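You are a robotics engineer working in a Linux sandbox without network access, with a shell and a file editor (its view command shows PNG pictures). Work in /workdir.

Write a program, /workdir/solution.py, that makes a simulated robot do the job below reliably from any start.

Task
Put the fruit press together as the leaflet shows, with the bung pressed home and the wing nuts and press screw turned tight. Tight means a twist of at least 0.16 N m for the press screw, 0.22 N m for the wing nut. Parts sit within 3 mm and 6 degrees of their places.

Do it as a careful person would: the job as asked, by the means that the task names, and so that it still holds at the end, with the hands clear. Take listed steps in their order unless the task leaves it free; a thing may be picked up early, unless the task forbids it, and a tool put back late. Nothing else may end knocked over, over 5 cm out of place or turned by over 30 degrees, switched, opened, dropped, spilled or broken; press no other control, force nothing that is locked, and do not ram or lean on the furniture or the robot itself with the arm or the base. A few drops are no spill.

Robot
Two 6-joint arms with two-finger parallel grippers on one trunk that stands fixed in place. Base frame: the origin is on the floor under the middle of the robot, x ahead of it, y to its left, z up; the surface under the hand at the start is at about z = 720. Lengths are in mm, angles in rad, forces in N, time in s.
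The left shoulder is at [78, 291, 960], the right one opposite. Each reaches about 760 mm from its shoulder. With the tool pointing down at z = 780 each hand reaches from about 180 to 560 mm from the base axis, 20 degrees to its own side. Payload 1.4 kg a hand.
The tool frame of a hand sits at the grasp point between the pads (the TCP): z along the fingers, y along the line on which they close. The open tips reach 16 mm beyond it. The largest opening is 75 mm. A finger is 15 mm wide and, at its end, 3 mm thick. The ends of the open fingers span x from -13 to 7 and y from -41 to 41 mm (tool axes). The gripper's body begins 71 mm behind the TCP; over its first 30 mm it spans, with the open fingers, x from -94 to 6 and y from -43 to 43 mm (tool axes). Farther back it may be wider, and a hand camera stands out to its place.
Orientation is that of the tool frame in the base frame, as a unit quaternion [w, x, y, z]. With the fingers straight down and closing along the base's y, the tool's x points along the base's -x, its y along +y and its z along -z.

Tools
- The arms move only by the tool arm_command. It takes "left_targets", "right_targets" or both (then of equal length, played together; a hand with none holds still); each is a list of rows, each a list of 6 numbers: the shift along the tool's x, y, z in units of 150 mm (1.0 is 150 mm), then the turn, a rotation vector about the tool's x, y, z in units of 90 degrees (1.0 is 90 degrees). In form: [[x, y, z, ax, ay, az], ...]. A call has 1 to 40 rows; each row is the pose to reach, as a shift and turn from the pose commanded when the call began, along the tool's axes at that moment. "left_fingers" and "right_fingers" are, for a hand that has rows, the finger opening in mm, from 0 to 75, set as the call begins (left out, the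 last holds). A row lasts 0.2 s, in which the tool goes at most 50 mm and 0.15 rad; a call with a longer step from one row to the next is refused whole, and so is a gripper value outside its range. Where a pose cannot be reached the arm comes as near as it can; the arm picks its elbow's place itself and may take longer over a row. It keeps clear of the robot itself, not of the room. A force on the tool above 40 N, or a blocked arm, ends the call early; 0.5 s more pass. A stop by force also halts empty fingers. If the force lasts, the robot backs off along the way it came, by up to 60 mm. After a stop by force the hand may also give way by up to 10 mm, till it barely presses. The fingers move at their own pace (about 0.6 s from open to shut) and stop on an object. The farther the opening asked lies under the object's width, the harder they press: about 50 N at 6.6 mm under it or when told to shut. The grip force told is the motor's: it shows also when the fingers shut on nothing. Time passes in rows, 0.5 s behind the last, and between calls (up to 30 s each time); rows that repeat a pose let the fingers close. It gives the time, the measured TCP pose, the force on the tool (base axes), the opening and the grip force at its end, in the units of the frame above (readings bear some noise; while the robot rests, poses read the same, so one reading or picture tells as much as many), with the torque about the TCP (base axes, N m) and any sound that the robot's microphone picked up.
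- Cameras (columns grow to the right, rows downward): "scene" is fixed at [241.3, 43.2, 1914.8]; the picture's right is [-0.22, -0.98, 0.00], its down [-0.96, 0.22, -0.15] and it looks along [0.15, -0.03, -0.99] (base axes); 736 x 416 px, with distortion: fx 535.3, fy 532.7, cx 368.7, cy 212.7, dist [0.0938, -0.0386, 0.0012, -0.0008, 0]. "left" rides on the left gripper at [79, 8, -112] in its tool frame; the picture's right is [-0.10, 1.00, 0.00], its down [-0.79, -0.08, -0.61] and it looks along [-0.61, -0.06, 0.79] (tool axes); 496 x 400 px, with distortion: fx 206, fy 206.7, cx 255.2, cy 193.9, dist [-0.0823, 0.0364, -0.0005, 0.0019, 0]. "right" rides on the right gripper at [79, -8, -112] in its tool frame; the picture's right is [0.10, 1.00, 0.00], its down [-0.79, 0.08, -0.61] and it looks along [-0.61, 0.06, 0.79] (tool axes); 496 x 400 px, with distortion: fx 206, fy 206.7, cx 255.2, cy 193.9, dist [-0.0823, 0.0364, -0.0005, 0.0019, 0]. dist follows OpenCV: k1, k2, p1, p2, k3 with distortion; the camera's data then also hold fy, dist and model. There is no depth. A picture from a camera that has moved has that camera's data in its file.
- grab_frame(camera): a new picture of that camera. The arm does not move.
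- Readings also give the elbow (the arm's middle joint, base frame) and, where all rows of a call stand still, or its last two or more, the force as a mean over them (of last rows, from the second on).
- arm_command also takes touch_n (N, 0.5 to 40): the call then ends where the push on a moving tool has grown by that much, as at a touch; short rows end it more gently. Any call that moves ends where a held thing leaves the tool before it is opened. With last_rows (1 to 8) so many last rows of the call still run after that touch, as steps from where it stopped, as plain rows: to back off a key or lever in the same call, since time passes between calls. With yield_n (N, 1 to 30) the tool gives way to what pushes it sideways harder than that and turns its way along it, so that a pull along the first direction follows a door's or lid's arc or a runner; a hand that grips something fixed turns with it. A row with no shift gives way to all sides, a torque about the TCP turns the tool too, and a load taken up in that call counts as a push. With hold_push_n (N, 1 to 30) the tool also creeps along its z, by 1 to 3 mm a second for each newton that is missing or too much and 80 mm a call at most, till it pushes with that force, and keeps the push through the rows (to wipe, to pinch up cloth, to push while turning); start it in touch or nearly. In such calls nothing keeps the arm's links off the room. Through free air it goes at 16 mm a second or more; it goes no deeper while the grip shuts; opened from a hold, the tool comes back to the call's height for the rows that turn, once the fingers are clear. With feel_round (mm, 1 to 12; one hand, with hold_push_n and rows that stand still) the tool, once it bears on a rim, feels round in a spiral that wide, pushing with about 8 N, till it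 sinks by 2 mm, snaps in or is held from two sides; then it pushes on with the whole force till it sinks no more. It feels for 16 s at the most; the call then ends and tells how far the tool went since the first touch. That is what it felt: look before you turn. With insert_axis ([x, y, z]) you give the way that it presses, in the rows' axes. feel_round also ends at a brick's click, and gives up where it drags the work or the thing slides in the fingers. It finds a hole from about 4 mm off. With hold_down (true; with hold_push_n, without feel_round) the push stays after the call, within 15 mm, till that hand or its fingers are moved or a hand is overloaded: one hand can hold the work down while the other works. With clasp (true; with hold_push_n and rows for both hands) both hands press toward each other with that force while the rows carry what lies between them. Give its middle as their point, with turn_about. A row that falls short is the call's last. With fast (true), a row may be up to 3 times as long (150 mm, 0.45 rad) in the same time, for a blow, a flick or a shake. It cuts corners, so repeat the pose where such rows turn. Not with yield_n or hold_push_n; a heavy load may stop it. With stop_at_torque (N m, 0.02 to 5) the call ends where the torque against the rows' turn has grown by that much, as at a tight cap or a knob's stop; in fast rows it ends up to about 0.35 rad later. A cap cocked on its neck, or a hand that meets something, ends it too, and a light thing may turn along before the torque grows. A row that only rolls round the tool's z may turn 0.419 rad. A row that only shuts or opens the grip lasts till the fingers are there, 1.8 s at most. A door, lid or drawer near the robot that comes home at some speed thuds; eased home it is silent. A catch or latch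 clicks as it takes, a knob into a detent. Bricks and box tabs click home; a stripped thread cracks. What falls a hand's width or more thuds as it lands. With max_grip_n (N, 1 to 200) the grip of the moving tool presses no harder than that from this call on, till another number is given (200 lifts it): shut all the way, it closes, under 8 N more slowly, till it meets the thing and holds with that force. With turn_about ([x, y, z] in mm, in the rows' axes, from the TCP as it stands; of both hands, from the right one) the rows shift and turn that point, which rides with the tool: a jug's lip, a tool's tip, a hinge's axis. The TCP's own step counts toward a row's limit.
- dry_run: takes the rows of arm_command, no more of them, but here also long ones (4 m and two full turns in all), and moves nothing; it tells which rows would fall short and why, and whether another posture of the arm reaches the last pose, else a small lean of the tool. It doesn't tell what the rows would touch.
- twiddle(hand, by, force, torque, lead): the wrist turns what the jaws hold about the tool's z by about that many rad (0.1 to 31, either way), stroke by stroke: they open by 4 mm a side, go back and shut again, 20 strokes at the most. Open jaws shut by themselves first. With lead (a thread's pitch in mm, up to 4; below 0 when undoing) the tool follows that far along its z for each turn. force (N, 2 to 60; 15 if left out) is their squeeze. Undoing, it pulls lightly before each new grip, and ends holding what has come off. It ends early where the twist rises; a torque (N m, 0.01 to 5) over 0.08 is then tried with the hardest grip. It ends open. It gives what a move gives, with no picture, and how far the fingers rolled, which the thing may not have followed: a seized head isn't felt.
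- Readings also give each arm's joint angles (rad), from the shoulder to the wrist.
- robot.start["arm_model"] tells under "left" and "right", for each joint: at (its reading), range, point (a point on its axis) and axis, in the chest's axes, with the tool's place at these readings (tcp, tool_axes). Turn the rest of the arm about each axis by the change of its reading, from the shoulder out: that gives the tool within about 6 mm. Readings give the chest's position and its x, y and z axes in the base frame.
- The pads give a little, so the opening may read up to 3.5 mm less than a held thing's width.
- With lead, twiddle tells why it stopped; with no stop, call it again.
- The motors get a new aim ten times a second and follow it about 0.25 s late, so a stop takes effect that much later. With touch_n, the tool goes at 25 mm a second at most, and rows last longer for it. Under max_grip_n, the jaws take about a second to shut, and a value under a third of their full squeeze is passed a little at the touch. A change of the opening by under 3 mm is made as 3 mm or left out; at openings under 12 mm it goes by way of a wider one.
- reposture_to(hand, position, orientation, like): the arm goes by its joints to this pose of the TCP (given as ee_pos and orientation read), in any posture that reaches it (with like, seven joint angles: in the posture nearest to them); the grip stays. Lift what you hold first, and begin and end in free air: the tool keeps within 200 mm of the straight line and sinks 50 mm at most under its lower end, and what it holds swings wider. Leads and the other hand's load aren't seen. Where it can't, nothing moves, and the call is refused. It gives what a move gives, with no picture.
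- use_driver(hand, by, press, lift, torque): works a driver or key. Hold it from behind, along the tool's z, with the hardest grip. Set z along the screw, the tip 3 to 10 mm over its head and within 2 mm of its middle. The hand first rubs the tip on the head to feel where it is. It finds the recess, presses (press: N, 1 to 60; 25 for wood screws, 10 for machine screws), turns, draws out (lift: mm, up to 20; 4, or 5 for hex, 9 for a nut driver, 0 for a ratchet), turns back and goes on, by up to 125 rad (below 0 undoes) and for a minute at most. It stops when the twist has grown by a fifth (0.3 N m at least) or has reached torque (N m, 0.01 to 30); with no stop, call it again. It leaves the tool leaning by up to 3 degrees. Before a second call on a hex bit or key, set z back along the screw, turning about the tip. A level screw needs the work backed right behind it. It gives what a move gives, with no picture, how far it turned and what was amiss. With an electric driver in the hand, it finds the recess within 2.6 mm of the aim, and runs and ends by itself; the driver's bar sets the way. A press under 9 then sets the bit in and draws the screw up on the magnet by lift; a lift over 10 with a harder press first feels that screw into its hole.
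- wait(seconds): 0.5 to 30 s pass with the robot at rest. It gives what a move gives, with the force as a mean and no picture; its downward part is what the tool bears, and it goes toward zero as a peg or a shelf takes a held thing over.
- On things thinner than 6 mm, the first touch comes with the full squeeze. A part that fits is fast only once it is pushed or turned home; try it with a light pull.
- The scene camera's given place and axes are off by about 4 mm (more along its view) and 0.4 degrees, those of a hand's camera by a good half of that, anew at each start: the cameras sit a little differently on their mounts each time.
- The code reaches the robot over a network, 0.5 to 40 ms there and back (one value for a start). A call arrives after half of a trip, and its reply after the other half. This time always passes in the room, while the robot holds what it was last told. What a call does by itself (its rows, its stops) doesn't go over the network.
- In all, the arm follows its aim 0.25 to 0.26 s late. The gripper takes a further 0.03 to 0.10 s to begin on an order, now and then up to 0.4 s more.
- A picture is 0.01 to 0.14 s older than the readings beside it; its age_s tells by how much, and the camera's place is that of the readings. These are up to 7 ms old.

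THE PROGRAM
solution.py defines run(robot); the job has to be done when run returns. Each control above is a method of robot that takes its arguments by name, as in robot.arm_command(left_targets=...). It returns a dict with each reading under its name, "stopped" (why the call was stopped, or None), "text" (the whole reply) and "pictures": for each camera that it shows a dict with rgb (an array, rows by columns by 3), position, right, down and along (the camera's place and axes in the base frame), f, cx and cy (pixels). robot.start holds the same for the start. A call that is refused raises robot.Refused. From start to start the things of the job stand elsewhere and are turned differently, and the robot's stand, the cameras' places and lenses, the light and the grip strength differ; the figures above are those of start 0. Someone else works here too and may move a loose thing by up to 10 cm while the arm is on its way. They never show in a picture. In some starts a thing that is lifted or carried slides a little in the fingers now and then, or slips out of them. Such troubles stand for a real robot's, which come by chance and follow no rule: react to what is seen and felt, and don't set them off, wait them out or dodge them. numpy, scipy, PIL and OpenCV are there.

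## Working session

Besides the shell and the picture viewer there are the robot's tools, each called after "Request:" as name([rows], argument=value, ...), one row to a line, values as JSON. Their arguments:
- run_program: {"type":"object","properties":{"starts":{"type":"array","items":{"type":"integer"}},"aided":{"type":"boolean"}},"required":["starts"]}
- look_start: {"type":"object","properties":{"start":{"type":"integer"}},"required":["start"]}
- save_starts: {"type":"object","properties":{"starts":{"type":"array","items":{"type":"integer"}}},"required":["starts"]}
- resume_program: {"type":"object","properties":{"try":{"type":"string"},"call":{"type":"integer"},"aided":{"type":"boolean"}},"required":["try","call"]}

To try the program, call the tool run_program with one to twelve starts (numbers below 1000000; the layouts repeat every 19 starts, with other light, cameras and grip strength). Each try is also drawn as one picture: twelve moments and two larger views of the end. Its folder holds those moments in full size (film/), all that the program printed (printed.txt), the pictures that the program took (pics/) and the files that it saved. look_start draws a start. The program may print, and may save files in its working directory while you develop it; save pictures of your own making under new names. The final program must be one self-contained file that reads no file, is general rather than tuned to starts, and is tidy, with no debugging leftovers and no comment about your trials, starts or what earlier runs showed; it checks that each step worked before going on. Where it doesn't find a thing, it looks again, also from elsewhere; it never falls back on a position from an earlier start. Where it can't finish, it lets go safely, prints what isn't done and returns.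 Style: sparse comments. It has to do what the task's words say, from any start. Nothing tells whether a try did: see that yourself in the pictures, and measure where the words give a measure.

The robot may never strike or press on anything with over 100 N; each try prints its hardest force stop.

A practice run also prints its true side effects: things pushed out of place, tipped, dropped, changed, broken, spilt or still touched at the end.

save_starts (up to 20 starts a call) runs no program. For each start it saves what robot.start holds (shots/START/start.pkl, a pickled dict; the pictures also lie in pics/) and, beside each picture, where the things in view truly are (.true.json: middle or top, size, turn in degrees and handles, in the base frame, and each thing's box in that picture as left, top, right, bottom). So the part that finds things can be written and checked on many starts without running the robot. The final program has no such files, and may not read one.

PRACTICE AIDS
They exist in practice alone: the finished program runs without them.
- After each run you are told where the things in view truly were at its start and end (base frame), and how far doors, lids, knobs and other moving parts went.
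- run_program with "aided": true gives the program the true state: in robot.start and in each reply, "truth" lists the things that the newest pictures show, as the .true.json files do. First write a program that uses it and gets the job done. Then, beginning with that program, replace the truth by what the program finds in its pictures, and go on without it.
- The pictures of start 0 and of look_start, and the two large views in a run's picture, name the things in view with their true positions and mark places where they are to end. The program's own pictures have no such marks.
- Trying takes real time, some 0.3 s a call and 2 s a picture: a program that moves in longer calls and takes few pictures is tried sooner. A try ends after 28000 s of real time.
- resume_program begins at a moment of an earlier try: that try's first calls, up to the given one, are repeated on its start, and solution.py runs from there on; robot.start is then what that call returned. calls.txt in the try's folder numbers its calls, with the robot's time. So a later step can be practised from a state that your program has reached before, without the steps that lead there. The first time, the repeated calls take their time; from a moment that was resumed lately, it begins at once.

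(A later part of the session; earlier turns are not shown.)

Request:
run_program(starts=[2,7,8,10])

```text
start 2: the program ran to its end; ended at 124 s after 67 calls; force stops 0; side effects: none; picture: runs/011_start2/film.png
truly, at the start (base frame, mm): strainer disc middle [354.0, 331.0, 730.0], turned -166.0 degrees; basket cage middle [514.0, 386.0, 756.0], turned -174.0 degrees; stave middle [496.0, -132.0, 773.0], turned 0.0 degrees; stave middle [496.0, -174.0, 773.0], turned 0.0 degrees; stave middle [496.0, -216.0, 773.0], turned 0.0 degrees; stave middle [496.0, -258.0, 773.0], turned 0.0 degrees; stave middle [540.0, -132.0, 773.0], turned 0.0 degrees; stave middle [540.0, -174.0, 773.0], turned 0.0 degrees; stave middle [540.0, -216.0, 773.0], turned 0.0 degrees; stave middle [540.0, -258.0, 773.0], turned 0.0 degrees; stave middle [584.0, -132.0, 773.0], turned 0.0 degrees; stave middle [584.0, -174.0, 773.0], turned 0.0 degrees; stave middle [584.0, -216.0, 773.0], turned 0.0 degrees; stave middle [584.0, -258.0, 773.0], turned 0.0 degrees; press ram middle [403.0, 135.0, 764.0], turned 87.0 degrees; cross beam middle [283.0, 48.0, 733.0], turned -88.0 degrees
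truly, at the end (base frame, mm): strainer disc middle [354.0, 331.0, 730.0], turned -166.0 degrees; basket cage middle [514.0, 386.0, 756.0], turned -174.0 degrees; stave middle [496.0, -132.0, 773.0], turned 0.0 degrees; stave middle [496.0, -174.0, 773.0], turned 0.0 degrees; stave middle [496.0, -216.0, 773.0], turned 0.0 degrees; stave middle [496.0, -258.0, 773.0], turned 0.0 degrees; stave middle [540.0, -132.0, 773.0], turned 0.0 degrees; stave middle [540.0, -174.0, 773.0], turned 0.0 degrees; stave middle [540.0, -216.0, 773.0], turned 0.0 degrees; stave middle [540.0, -258.0, 773.0], turned 0.0 degrees; stave middle [584.0, -132.0, 773.0], turned 0.0 degrees; stave middle [584.0, -174.0, 773.0], turned 0.0 degrees; stave middle [584.0, -216.0, 773.0], turned 0.0 degrees; stave middle [584.0, -258.0, 773.0], turned 0.0 degrees; press ram middle [403.0, 135.0, 764.0], turned 87.0 degrees; cross beam middle [283.0, 48.0, 733.0], turned -88.0 degrees
   try wing nut [423.32 -82.57] 0.23 197 0.3256525
25/11 40   try wing nut [ 439.66 -372.94] 0.62 239 0.5392203
25/11 40   try wing nut [ 434.61 -353.73] 0.29 239 0.31974265
25/11 40   try wing nut [ 624.25 -196.45] 0.31 92 0.07702536
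25/11 40   try wing nut [ 615.33 -195.44] 0.25 8 0.052747294
25/11 40   try bung [ 303.45 -312.22] 0.44 195 0.6340798
25/11 40   try bung [646.97 381.68] 0.34 196 0.6665846
25/11 40   try bung [693.69  67.92] 0.26 192 0.61300904
25/11 40   try bung [679.38 181.  ] 0.27 171 0.62595356
25/11 40   try bung [664.   475.76] 0.29 178 0.71244043
25/11 40 SURVEY base[487.5 60.3 719.9 yaw 0.1 slant 0.0] rack[532.7 -195.0 720.2 yaw -0.0 slant 0.0] basket cage[506.2 386.6 719.9 yaw 5.7 slant 0.0] cross beam[275.1 48.1 720.4 yaw 91.9 slant 0.0] press ram[395.2 134.7 719.8 yaw 0.5 slant 0.0] strainer disc[346.5 331.0 720.0 yaw -0.8 slant 0.0] block[382.4 -270.3 719.9 yaw -0.1 slant 0.0] bung[?] wing nut[418.3 -87.2 728.8 yaw 110.5 slant 90.0] wing nut[439.7 -372.9 728.8 yaw -119.8 slant 90.0] press screw[382.4 -270.3 723.9 yaw 89.9 slant 0.0]
  left [ 2.5   4.68 -1.68  0.19 -0.58  0.48  0.23  0.12  2.58 -2.11  2.24  0.58 -1.15 -0.44 -0.09 -0.12 -0.11 -0.02 -0.61]
  right [ 6.42  2.78 -6.11 -0.36 -1.1  -0.17  0.28  0.17  3.24 -1.2  -6.32 -3.16  1.8   0.23  0.12  0.11  0.1  -0.02 -0.73]
30/11 61 left travel,line,settle(1),-8,-20 [-0.5  1.8 -0. ] [-0.2  0.3  3.8] [-0.   0.4  1.2] [-0.2 -0.4  1.9] [-0.6  0.1  1. ]
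35/11 69 left travel,line,settle(1),-8,-20 [ 0.3 -1.2 -1.4] [ 0.5  0.9 -1.1] [0.4 0.  1.3] [-0.5 -0.5 -1.1] [ 0.2  0.5 -0.8]
41/11 78 left travel,line,settle(2),-8,-20 [ 0.7  1.2 -2.1] [-0.5  0.2  4.2] [-0.5  0.5 -0.9] [ 1.6 -0.6  2.2] [-0.8 -0.4 -0.1]
46/11 86 left travel,line,settle(1),-8,-20 [ 0.1 -1.4 -0. ] [-1.   0.7 -0.9] [-0.3 -0.3  0.3] [-0.2  0.6 -0. ] [ 0.5 -0.6 -0.7]
46/11 86 [-0.04 -0.31 -0.03 -0.04  0.23  0.15] [0.4  1.28 0.98 0.87 0.61 0.64]
54/11 102 right travel,line,settle(3),-8,-20 [-0.4 -1.2 -1.3] [0.  0.5 2.7] [ 0.6  0.  -0.7] [-0.1 -0.  -2.2] [-0.8  0.1 -1.9]
58/11 109 right travel,line,settle(0),-8,-20 [-1.3  0.5 -2.6] [ 0.6 -0.2  0.7] [ 0.6 -0.2  0.7] [ 0.2 -1.  -1.7] [-0.3  0.1 -2. ]
63/11 117 right travel,line,settle(1),-8,-20 [ 0.9  1.5 -2.6] [-0.1  1.2  2.3] [0.1 0.3 0.3] [ 0.4 -1.7 -3.9] [ 0.1 -0.5  2. ]
67/11 124 right travel,line,settle(0),-8,-20 [-0.4  1.3  1.5] [0.3 0.2 0. ] [0.3 0.2 0. ] [-0.   0.3  0.1] [ 0.3 -0.3  0.7]
67/11 124 [-0.15 -0.22 -0.46  0.12 -0.13 -0.03] [0.38 1.18 1.04 0.87 0.66 0.69]

start 7: the program ran to its end; ended at 133 s after 74 calls; force stops 0; side effects: none; picture: runs/011_start7/film.png
truly, at the start (base frame, mm): strainer disc middle [360.0, 425.0, 730.0], turned 169.0 degrees; basket cage middle [525.0, 307.0, 756.0], turned 66.0 degrees; stave middle [496.0, -132.0, 773.0], turned 0.0 degrees; stave middle [496.0, -174.0, 773.0], turned 0.0 degrees; stave middle [496.0, -216.0, 773.0], turned 0.0 degrees; stave middle [496.0, -258.0, 773.0], turned 0.0 degrees; stave middle [540.0, -132.0, 773.0], turned 0.0 degrees; stave middle [540.0, -174.0, 773.0], turned 0.0 degrees; stave middle [540.0, -216.0, 773.0], turned 0.0 degrees; stave middle [540.0, -258.0, 773.0], turned 0.0 degrees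; stave middle [584.0, -132.0, 773.0], turned 0.0 degrees; stave middle [584.0, -174.0, 773.0], turned 0.0 degrees; stave middle [584.0, -216.0, 773.0], turned 0.0 degrees; stave middle [584.0, -258.0, 773.0], turned 0.0 degrees; press ram middle [329.0, 251.0, 764.0], turned -89.0 degrees; cross beam middle [373.0, 54.0, 733.0], turned -68.0 degrees
truly, at the end (base frame, mm): strainer disc middle [360.0, 425.0, 730.0], turned 169.0 degrees; basket cage middle [525.0, 307.0, 756.0], turned 66.0 degrees; stave middle [496.0, -132.0, 773.0], turned 0.0 degrees; stave middle [496.0, -174.0, 773.0], turned 0.0 degrees; stave middle [496.0, -216.0, 773.0], turned 0.0 degrees; stave middle [496.0, -258.0, 773.0], turned 0.0 degrees; stave middle [540.0, -132.0, 773.0], turned 0.0 degrees; stave middle [540.0, -174.0, 773.0], turned 0.0 degrees; stave middle [540.0, -216.0, 773.0], turned 0.0 degrees; stave middle [540.0, -258.0, 773.0], turned 0.0 degrees; stave middle [584.0, -132.0, 773.0], turned 0.0 degrees; stave middle [584.0, -174.0, 773.0], turned 0.0 degrees; stave middle [584.0, -216.0, 773.0], turned 0.0 degrees; stave middle [584.0, -258.0, 773.0], turned 0.0 degrees; press ram middle [329.0, 251.0, 764.0], turned -89.0 degrees; cross beam middle [373.0, 54.0, 733.0], turned -68.0 degrees
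.23 256 0.13309346
25/11 38   try wing nut [ 639.02 -280.43] 0.15 254 0.17338082
25/11 38   try wing nut [ 324.6  -144.39] 0.68 252 0.17684774
25/11 38   try wing nut [ 326.49 -140.1 ] 0.16 249 0.2554561
25/11 38   try wing nut [287.74  62.87] 0.65 254 0.102858424
25/11 38   try wing nut [282.84  63.89] 0.23 256 0.13309346
25/11 38   try wing nut [ 639.02 -280.43] 0.15 254 0.17338082
25/11 38   try bung [ 474.25 -329.52] 0.35 178 0.6072013
25/11 38   try bung [650.12 164.68] 0.21 193 0.7559133
25/11 38   try bung [649.1 227.2] 0.36 190 0.7121614
25/11 38   try bung [653.76 455.57] 0.26 163 0.61014897
25/11 38   try bung [649.91 178.28] 0.19 187 0.7557776
25/11 38 SURVEY base[490.5 63.3 719.9 yaw 0.2 slant 0.0] rack[535.9 -149.9 720.1 yaw 0.1 slant 0.0] basket cage[520.8 311.0 719.7 yaw 66.3 slant 0.0] cross beam[368.7 57.4 720.2 yaw 112.4 slant 0.0] press ram[324.0 254.1 719.9 yaw 0.7 slant 0.0] strainer disc[354.6 429.1 720.2 yaw 0.1 slant 0.0] block[385.9 -267.7 719.8 yaw -0.2 slant 0.0] bung[?] wing nut[?] wing nut[?] press screw[385.9 -267.7 723.8 yaw 89.8 slant 0.0]
  left [-8.17  2.44  0.89 -0.03 -0.49 -0.14  0.15  0.02 -1.27  0.97  0.92 -0.72 -0.15  1.95 -0.15 -0.12 -0.08 -0.04 -0.69]
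  right [12.12  6.54 -3.99 -0.22 -0.73  0.04  0.19  0.14  3.68  1.14 -3.39  1.06 -1.98 -3.2  -0.2  -0.   -0.03 -0.02 -0.57]
29/11 62 left travel,line,settle(0),-8,-20 [-0.1  0.2  0.6] [-0.7  0.3  1. ] [-0.7  0.3  1. ] [-0.8  0.2 -1.1] [-0.9  0.6 -0.8]
34/11 70 left travel,line,settle(1),-8,-20 [ 1.7  0.9 -0.6] [-0.9  0.1  3.3] [-0.5  0.3  1.2] [ 0.4 -0.7  1.5] [-0.6 -0.8 -1.8]
40/11 78 left travel,line,settle(2),-8,-20 [-0.3 -0.1 -2.3] [-0.4 -0.9  0.4] [-0.2  0.   0.4] [-1.3 -0.7 -0.2] [0.1 0.4 0.3]
40/11 78 [-0.04 -0.33 -0.17  0.1  -0.02  0.02] [0.39 1.1  1.01 0.86 0.68 0.64]
48/11 94 right travel,line,settle(3),-8,-20 [-1.3  0.7  0.2] [-0.4 -0.5  6. ] [ 0.3  0.2 -0.3] [0.1 0.1 2. ] [-0.4  0.3  1.6]
53/11 102 right travel,line,settle(1),-8,-20 [-0.2  1.1  0.2] [0.5 0.8 0.1] [0.4 0.3 0.3] [-0.4  0.6 -0.6] [-0.5 -1.1  0.6]
59/11 111 right travel,line,settle(2),-8,-20 [-0.9 -1.1 -1.3] [0.9 0.1 0.9] [ 0.1 -0.3  0.1] [0.6 0.9 1. ] [-0.1  0.8 -0.8]
67/11 123 right travel,line,settle(4),-8,-20 [ 0.7 -1.1 -1.1] [ 0.7 -0.3  1.9] [-0.1  0.1 -1.3] [-0.3  0.2 -1.1] [0.5 0.3 1.7]
74/11 133 right travel,line,settle(3),-8,-20 [-0.8  0.  -0.2] [1.1 0.9 1.6] [ 0.1  0.3 -0.6] [0.3 1.2 1.5] [-0.  -0.1  1.9]
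74/11 133 [-0.07 -0.47 -0.01 -0.11 -0.16 -0.03] [0.39 1.2  0.92 0.94 0.73 0.68]

start 8: the program ran to its end; ended at 125 s after 70 calls; force stops 0; side effects: none; picture: runs/011_start8/film.png
truly, at the start (base frame, mm): strainer disc middle [352.0, 483.0, 730.0], turned 44.0 degrees; basket cage middle [506.0, 410.0, 756.0], turned -90.0 degrees; stave middle [496.0, -82.0, 773.0], turned 0.0 degrees; stave middle [496.0, -124.0, 773.0], turned 0.0 degrees; stave middle [496.0, -166.0, 773.0], turned 0.0 degrees; stave middle [496.0, -208.0, 773.0], turned 0.0 degrees; stave middle [540.0, -82.0, 773.0], turned 0.0 degrees; stave middle [540.0, -124.0, 773.0], turned 0.0 degrees; stave middle [540.0, -166.0, 773.0], turned 0.0 degrees; stave middle [540.0, -208.0, 773.0], turned 0.0 degrees; stave middle [584.0, -82.0, 773.0], turned 0.0 degrees; stave middle [584.0, -124.0, 773.0], turned 0.0 degrees; stave middle [584.0, -166.0, 773.0], turned 0.0 degrees; stave middle [584.0, -208.0, 773.0], turned 0.0 degrees; press ram middle [350.0, 304.0, 764.0], turned 17.0 degrees; cross beam middle [337.0, 115.0, 733.0], turned -87.0 degrees
truly, at the end (base frame, mm): strainer disc middle [352.0, 483.0, 730.0], turned 44.0 degrees; basket cage middle [506.0, 410.0, 756.0], turned -90.0 degrees; stave middle [496.0, -82.0, 773.0], turned 0.0 degrees; stave middle [496.0, -124.0, 773.0], turned 0.0 degrees; stave middle [496.0, -166.0, 773.0], turned 0.0 degrees; stave middle [496.0, -208.0, 773.0], turned 0.0 degrees; stave middle [540.0, -82.0, 773.0], turned 0.0 degrees; stave middle [540.0, -124.0, 773.0], turned 0.0 degrees; stave middle [540.0, -166.0, 773.0], turned 0.0 degrees; stave middle [540.0, -208.0, 773.0], turned 0.0 degrees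; stave middle [584.0, -82.0, 773.0], turned 0.0 degrees; stave middle [584.0, -124.0, 773.0], turned 0.0 degrees; stave middle [584.0, -166.0, 773.0], turned 0.0 degrees; stave middle [584.0, -208.0, 773.0], turned 0.0 degrees; press ram middle [350.0, 304.0, 764.0], turned 17.0 degrees; cross beam middle [337.0, 115.0, 733.0], turned -87.0 degrees
 [519.25 -17.84] 0.59 247 0.46522287
25/11 39   try wing nut [ 316.19 -103.66] 0.29 190 0.17677826
25/11 39   try wing nut [520.32 -35.13] 0.30 251 0.29441723
25/11 39   try wing nut [510.41 -28.45] 0.27 239 0.14883538
25/11 39   try wing nut [ 609.67 -140.13] 0.35 97 0.050631706
25/11 39   try bung [402.49  51.35] 0.43 195 0.58797896
25/11 39   try bung [653.14 448.41] 0.30 191 0.64548784
25/11 39   try bung [644.44 452.79] 0.26 198 0.70604354
25/11 39   try bung [650.43 380.84] 0.26 196 0.6710596
25/11 39   try bung [669.24 235.4 ] 0.35 196 0.6114242
25/11 39 SURVEY base[487.7 109.4 720.3 yaw 0.0 slant 0.0] rack[532.9 -146.0 720.4 yaw 0.0 slant 0.0] basket cage[499.2 410.1 720.0 yaw 89.8 slant 0.0] cross beam[329.5 114.1 720.1 yaw 92.9 slant 0.0] press ram[342.1 303.4 719.9 yaw -0.3 slant 0.0] strainer disc[344.0 483.0 719.9 yaw -0.0 slant 0.0] block[382.6 -221.1 720.1 yaw -0.2 slant 0.0] bung[?] wing nut[319.5 -103.1 728.6 yaw -83.0 slant 90.0] wing nut[519.2 -17.8 728.7 yaw -33.8 slant 90.0] press screw[382.6 -221.1 724.1 yaw 89.8 slant 0.0]
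  left [-3.22  3.29 -0.45  0.14 -0.73  0.27  0.28  0.1   0.72 -1.06  3.05  2.14 -0.5   0.82 -0.02 -0.04 -0.08 -0.03 -0.68]
  right [-17.56   1.21  -1.51  -0.21  -0.94   0.2    0.29   0.07  -2.34   0.38  -2.22   0.01  -0.79   0.49   0.12   0.02   0.01  -0.08  -0.73]
33/11 64 left travel,line,settle(4),-8,-20 [ 2.2 -0.4 -0.8] [-0.8  1.3  3.2] [ 1.9 -1.1  3.2] [-1.5  0.7  1.4] [-0.5  1.3 -0.4]
37/11 70 left travel,line,settle(0),-8,-20 [ 0.3 -0.2 -1.9] [-0.1 -0.7 -0.4] [-0.1 -0.7 -0.4] [ 0.4 -0.1 -1.1] [ 0.1 -0.4 -1.4]
42/11 78 left travel,line,settle(1),-8,-20 [ 0.3  0.1 -0.4] [-0.5  0.8  3.9] [0.3 0.1 0.8] [0.5 0.4 1.1] [ 0.2 -0.3  0.6]
46/11 84 left travel,line,settle(0),-8,-20 [ 1.5 -0.9 -3. ] [-0.  -0.7 -0.9] [-0.  -0.7 -0.9] [-0.3 -0.3  0.8] [0.4 0.7 1.2]
46/11 84 [-0.1  -0.08 -0.45  0.1   0.11  0.02] [0.37 1.13 0.98 0.76 0.77 0.58]
52/11 98 right travel,line,settle(1),-8,-20 [-1.7 -3.   0.6] [-1.   1.1  3.9] [-0.7  0.   1.6] [ 0.6 -0.5  1. ] [-0.2 -0.9 -0.4]
56/11 104 right travel,line,settle(0),-8,-20 [ 1.2 -0.2 -0.9] [-0.  -0.2  0.2] [-0.  -0.2  0.2] [-0.4  0.6  0.4] [0.7 0.1 0.2]
64/11 116 right travel,line,settle(4),-8,-20 [ 1.5  0.4 -2.8] [ 0.3 -0.1  2.1] [ 0.3  0.  -2.3] [0.  0.  1.6] [-0.7 -1.   0.2]
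70/11 125 right travel,line,settle(2),-8,-20 [ 0.5 -0.5  2.6] [-0.9 -0.5  0.1] [0.3 0.5 0.7] [-0.3  0.5 -0.2] [ 1.4 -0.1  0.2]
70/11 125 [-0.08 -0.45  0.11 -0.25  0.03  0.03] [0.29 1.14 0.87 0.79 0.61 0.58]

start 10: the program ran to its end; ended at 115 s after 62 calls; force stops 0; side effects: none; picture: runs/011_start10/film.png
truly, at the start (base frame, mm): strainer disc middle [389.0, 358.0, 730.0], turned 7.0 degrees; basket cage middle [565.0, 361.0, 756.0], turned 100.0 degrees; stave middle [496.0, -132.0, 773.0], turned 0.0 degrees; stave middle [496.0, -174.0, 773.0], turned 0.0 degrees; stave middle [496.0, -216.0, 773.0], turned 0.0 degrees; stave middle [496.0, -258.0, 773.0], turned 0.0 degrees; stave middle [540.0, -132.0, 773.0], turned 0.0 degrees; stave middle [540.0, -174.0, 773.0], turned 0.0 degrees; stave middle [540.0, -216.0, 773.0], turned 0.0 degrees; stave middle [540.0, -258.0, 773.0], turned 0.0 degrees; stave middle [584.0, -132.0, 773.0], turned 0.0 degrees; stave middle [584.0, -174.0, 773.0], turned 0.0 degrees; stave middle [584.0, -216.0, 773.0], turned 0.0 degrees; stave middle [584.0, -258.0, 773.0], turned 0.0 degrees; press ram middle [420.0, 169.0, 764.0], turned -62.0 degrees; cross beam middle [302.0, 154.0, 733.0], turned 81.0 degrees
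truly, at the end (base frame, mm): strainer disc middle [389.0, 358.0, 730.0], turned 7.0 degrees; basket cage middle [565.0, 361.0, 756.0], turned 100.0 degrees; stave middle [496.0, -132.0, 773.0], turned 0.0 degrees; stave middle [496.0, -174.0, 773.0], turned 0.0 degrees; stave middle [496.0, -216.0, 773.0], turned 0.0 degrees; stave middle [496.0, -258.0, 773.0], turned 0.0 degrees; stave middle [540.0, -132.0, 773.0], turned 0.0 degrees; stave middle [540.0, -174.0, 773.0], turned 0.0 degrees; stave middle [540.0, -216.0, 773.0], turned 0.0 degrees; stave middle [540.0, -258.0, 773.0], turned 0.0 degrees; stave middle [584.0, -132.0, 773.0], turned 0.0 degrees; stave middle [584.0, -174.0, 773.0], turned 0.0 degrees; stave middle [584.0, -216.0, 773.0], turned 0.0 degrees; stave middle [584.0, -258.0, 773.0], turned 0.0 degrees; press ram middle [420.0, 169.0, 764.0], turned -62.0 degrees; cross beam middle [302.0, 154.0, 733.0], turned 81.0 degrees
 0.6191525
25/11 38   try wing nut [ 409.03 -370.01] 0.30 178 0.44887367
25/11 38   try wing nut [ 570.55 -202.89] 0.17 245 0.2765081
25/11 38   try wing nut [ 317.05 -144.15] 0.33 168 0.3292706
25/11 38   try wing nut [ 414.37 -388.02] 0.59 186 0.6191525
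25/11 38   try wing nut [ 409.03 -370.01] 0.30 178 0.44887367
25/11 38   try wing nut [ 570.55 -202.89] 0.17 245 0.2765081
25/11 38   try wing nut [ 565.39 -253.43] 0.32 255 0.28253064
25/11 38   try bung [413.78 -65.22] 0.39 191 0.7162838
25/11 38   try bung [671.44 116.38] 0.23 194 0.43868244
25/11 38   try bung [670.01  84.95] 0.15 194 0.45179278
25/11 38   try bung [666.95 242.66] 0.25 195 0.4152403
25/11 38   try bung [669.92 171.46] 0.24 192 0.45007622
25/11 38 SURVEY base[493.1 57.6 720.1 yaw 179.0 slant 0.0] rack[?] basket cage[565.2 359.2 719.5 yaw 99.8 slant 0.0] cross beam[302.2 152.5 720.4 yaw 81.2 slant 0.0] press ram[419.9 166.6 719.8 yaw -0.1 slant 0.0] strainer disc[389.1 356.9 719.9 yaw 5.6 slant 0.0] block[387.9 -271.7 720.2 yaw -0.2 slant 0.0] bung[?] wing nut[309.6 -146.5 728.2 yaw 97.3 slant 90.0] wing nut[414.4 -388.0 728.6 yaw -111.1 slant 90.0] press screw[387.9 -271.7 724.2 yaw 89.8 slant 0.0]
  left [-11.85  -2.97   0.24   0.22  -0.41   0.06   0.08  -0.01  -2.77  -0.97  -3.5   -1.2    2.6    2.9    0.01  -0.04   0.01  -0.03  -0.72]
  right [ 1.94 -3.46 -2.09 -0.05 -0.47 -0.09  0.06  0.05  0.33 -0.46  2.12 -1.38 -0.65  2.27 -0.05 -0.01  0.02 -0.06 -0.65]
30/11 60 left travel,line,settle(1),-8,-20 [1.6 1.2 2.2] [-1.6 -0.1 -0.2] [-0.6 -0.2  1.5] [ 1.   0.8 -0.1] [-1.1 -0.3 -1.5]
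35/11 68 left travel,line,settle(1),-8,-20 [-0.4  0.8 -2. ] [0.3 0.  2.6] [0.2 0.1 1.5] [-0.2 -0.   0.9] [-0.1 -0.5  0.1]
39/11 75 left travel,line,settle(0),-8,-20 [ 0.  -1.1 -3.2] [-0.1  0.3  0.3] [-0.1  0.3  0.3] [ 0.5  0.1 -1.6] [-0.7  0.9 -0.2]
39/11 75 [-0.03 -0.52  0.26 -0.31  0.12 -0.08] [0.32 1.11 0.95 0.84 0.67 0.62]
48/11 92 right travel,line,settle(4),-8,-20 [-1.2 -1.3 -0.1] [-0.8 -0.1  2. ] [-0.3  0.   0.1] [-0.5 -0.6 -0.5] [-0.3  1.1 -0.5]
52/11 98 right travel,line,settle(0),-8,-20 [ 2.2  0.7 -1.1] [ 0.4 -0.3  0.9] [ 0.4 -0.3  0.9] [-1.   0.2  0.4] [ 0.2 -0.7 -0.7]
58/11 108 right travel,line,settle(2),-8,-20 [ 0.6 -0.7 -0.3] [ 1.  -0.2  1.9] [ 0.4 -0.2 -0.1] [-0.4 -0.6 -0.6] [-1.1 -0.5  0.5]
62/11 114 right travel,line,settle(0),-8,-20 [ 1.   0.4 -1.8] [0.3 0.2 0.9] [0.3 0.2 0.9] [-0.   1.4  0.6] [-0.3 -0.3  1.2]
62/11 114 [ 0.01 -0.02 -0.46  0.16  0.1  -0.06] [0.29 1.17 0.87 0.78 0.65 0.72]
```

```bash
cd /workdir; cat build.sh; wc -l src/*.py dev/*.py exp/*.py; head -3 runs/011_start2/printed.txt
```

```text
#!/bin/bash
# ./build.sh final | ./build.sh EXPERIMENT
cd /workdir
if [ "$1" = final ]; then cat src/*.py | grep -v '^ *dbg' > solution.py; else cat src/*.py dev/debug.py exp/$1.py > solution.py; fi
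python3 -m py_compile solution.py && wc -l solution.py
   139 src/a_geometry.py
    84 src/b_kinematics.py
   292 src/c_shape.py
   210 src/d_arm.py
   344 src/e_vision.py
   173 src/f_plan.py
   105 src/g_job.py
    37 dev/base0.py
    43 dev/debug.py
    14 dev/e1.py
    10 dev/geo.py
    25 dev/k1.py
    54 dev/k2.py
    15 dev/k3.py
     7 dev/k4.py
    44 dev/kin.py
    28 dev/lib.py
    28 dev/m1.py
    14 dev/m2.py
    15 dev/m3.py
    19 dev/m4.py
    24 dev/m5.py
    15 dev/m6.py
    35 dev/m7.py
    15 dev/m8.py
    16 dev/meas.py
    94 dev/meas_old.py
    73 dev/models.py
     8 dev/mont.py
    16 dev/show.py
    22 dev/t1.py
     6 dev/v1.py
    27 dev/v2.py
    75 dev/vis.py
    21 exp/data1.py
    31 exp/simple.py
    19 exp/stiff.py
    20 exp/survey.py
  2217 total
/workdir/runs/011_start2 True
25/11 40   try base [487.97  62.12] 0.53 306 0.5794403
25/11 40   try base [333.27 279.37] 0.22 547 0.1568577
```

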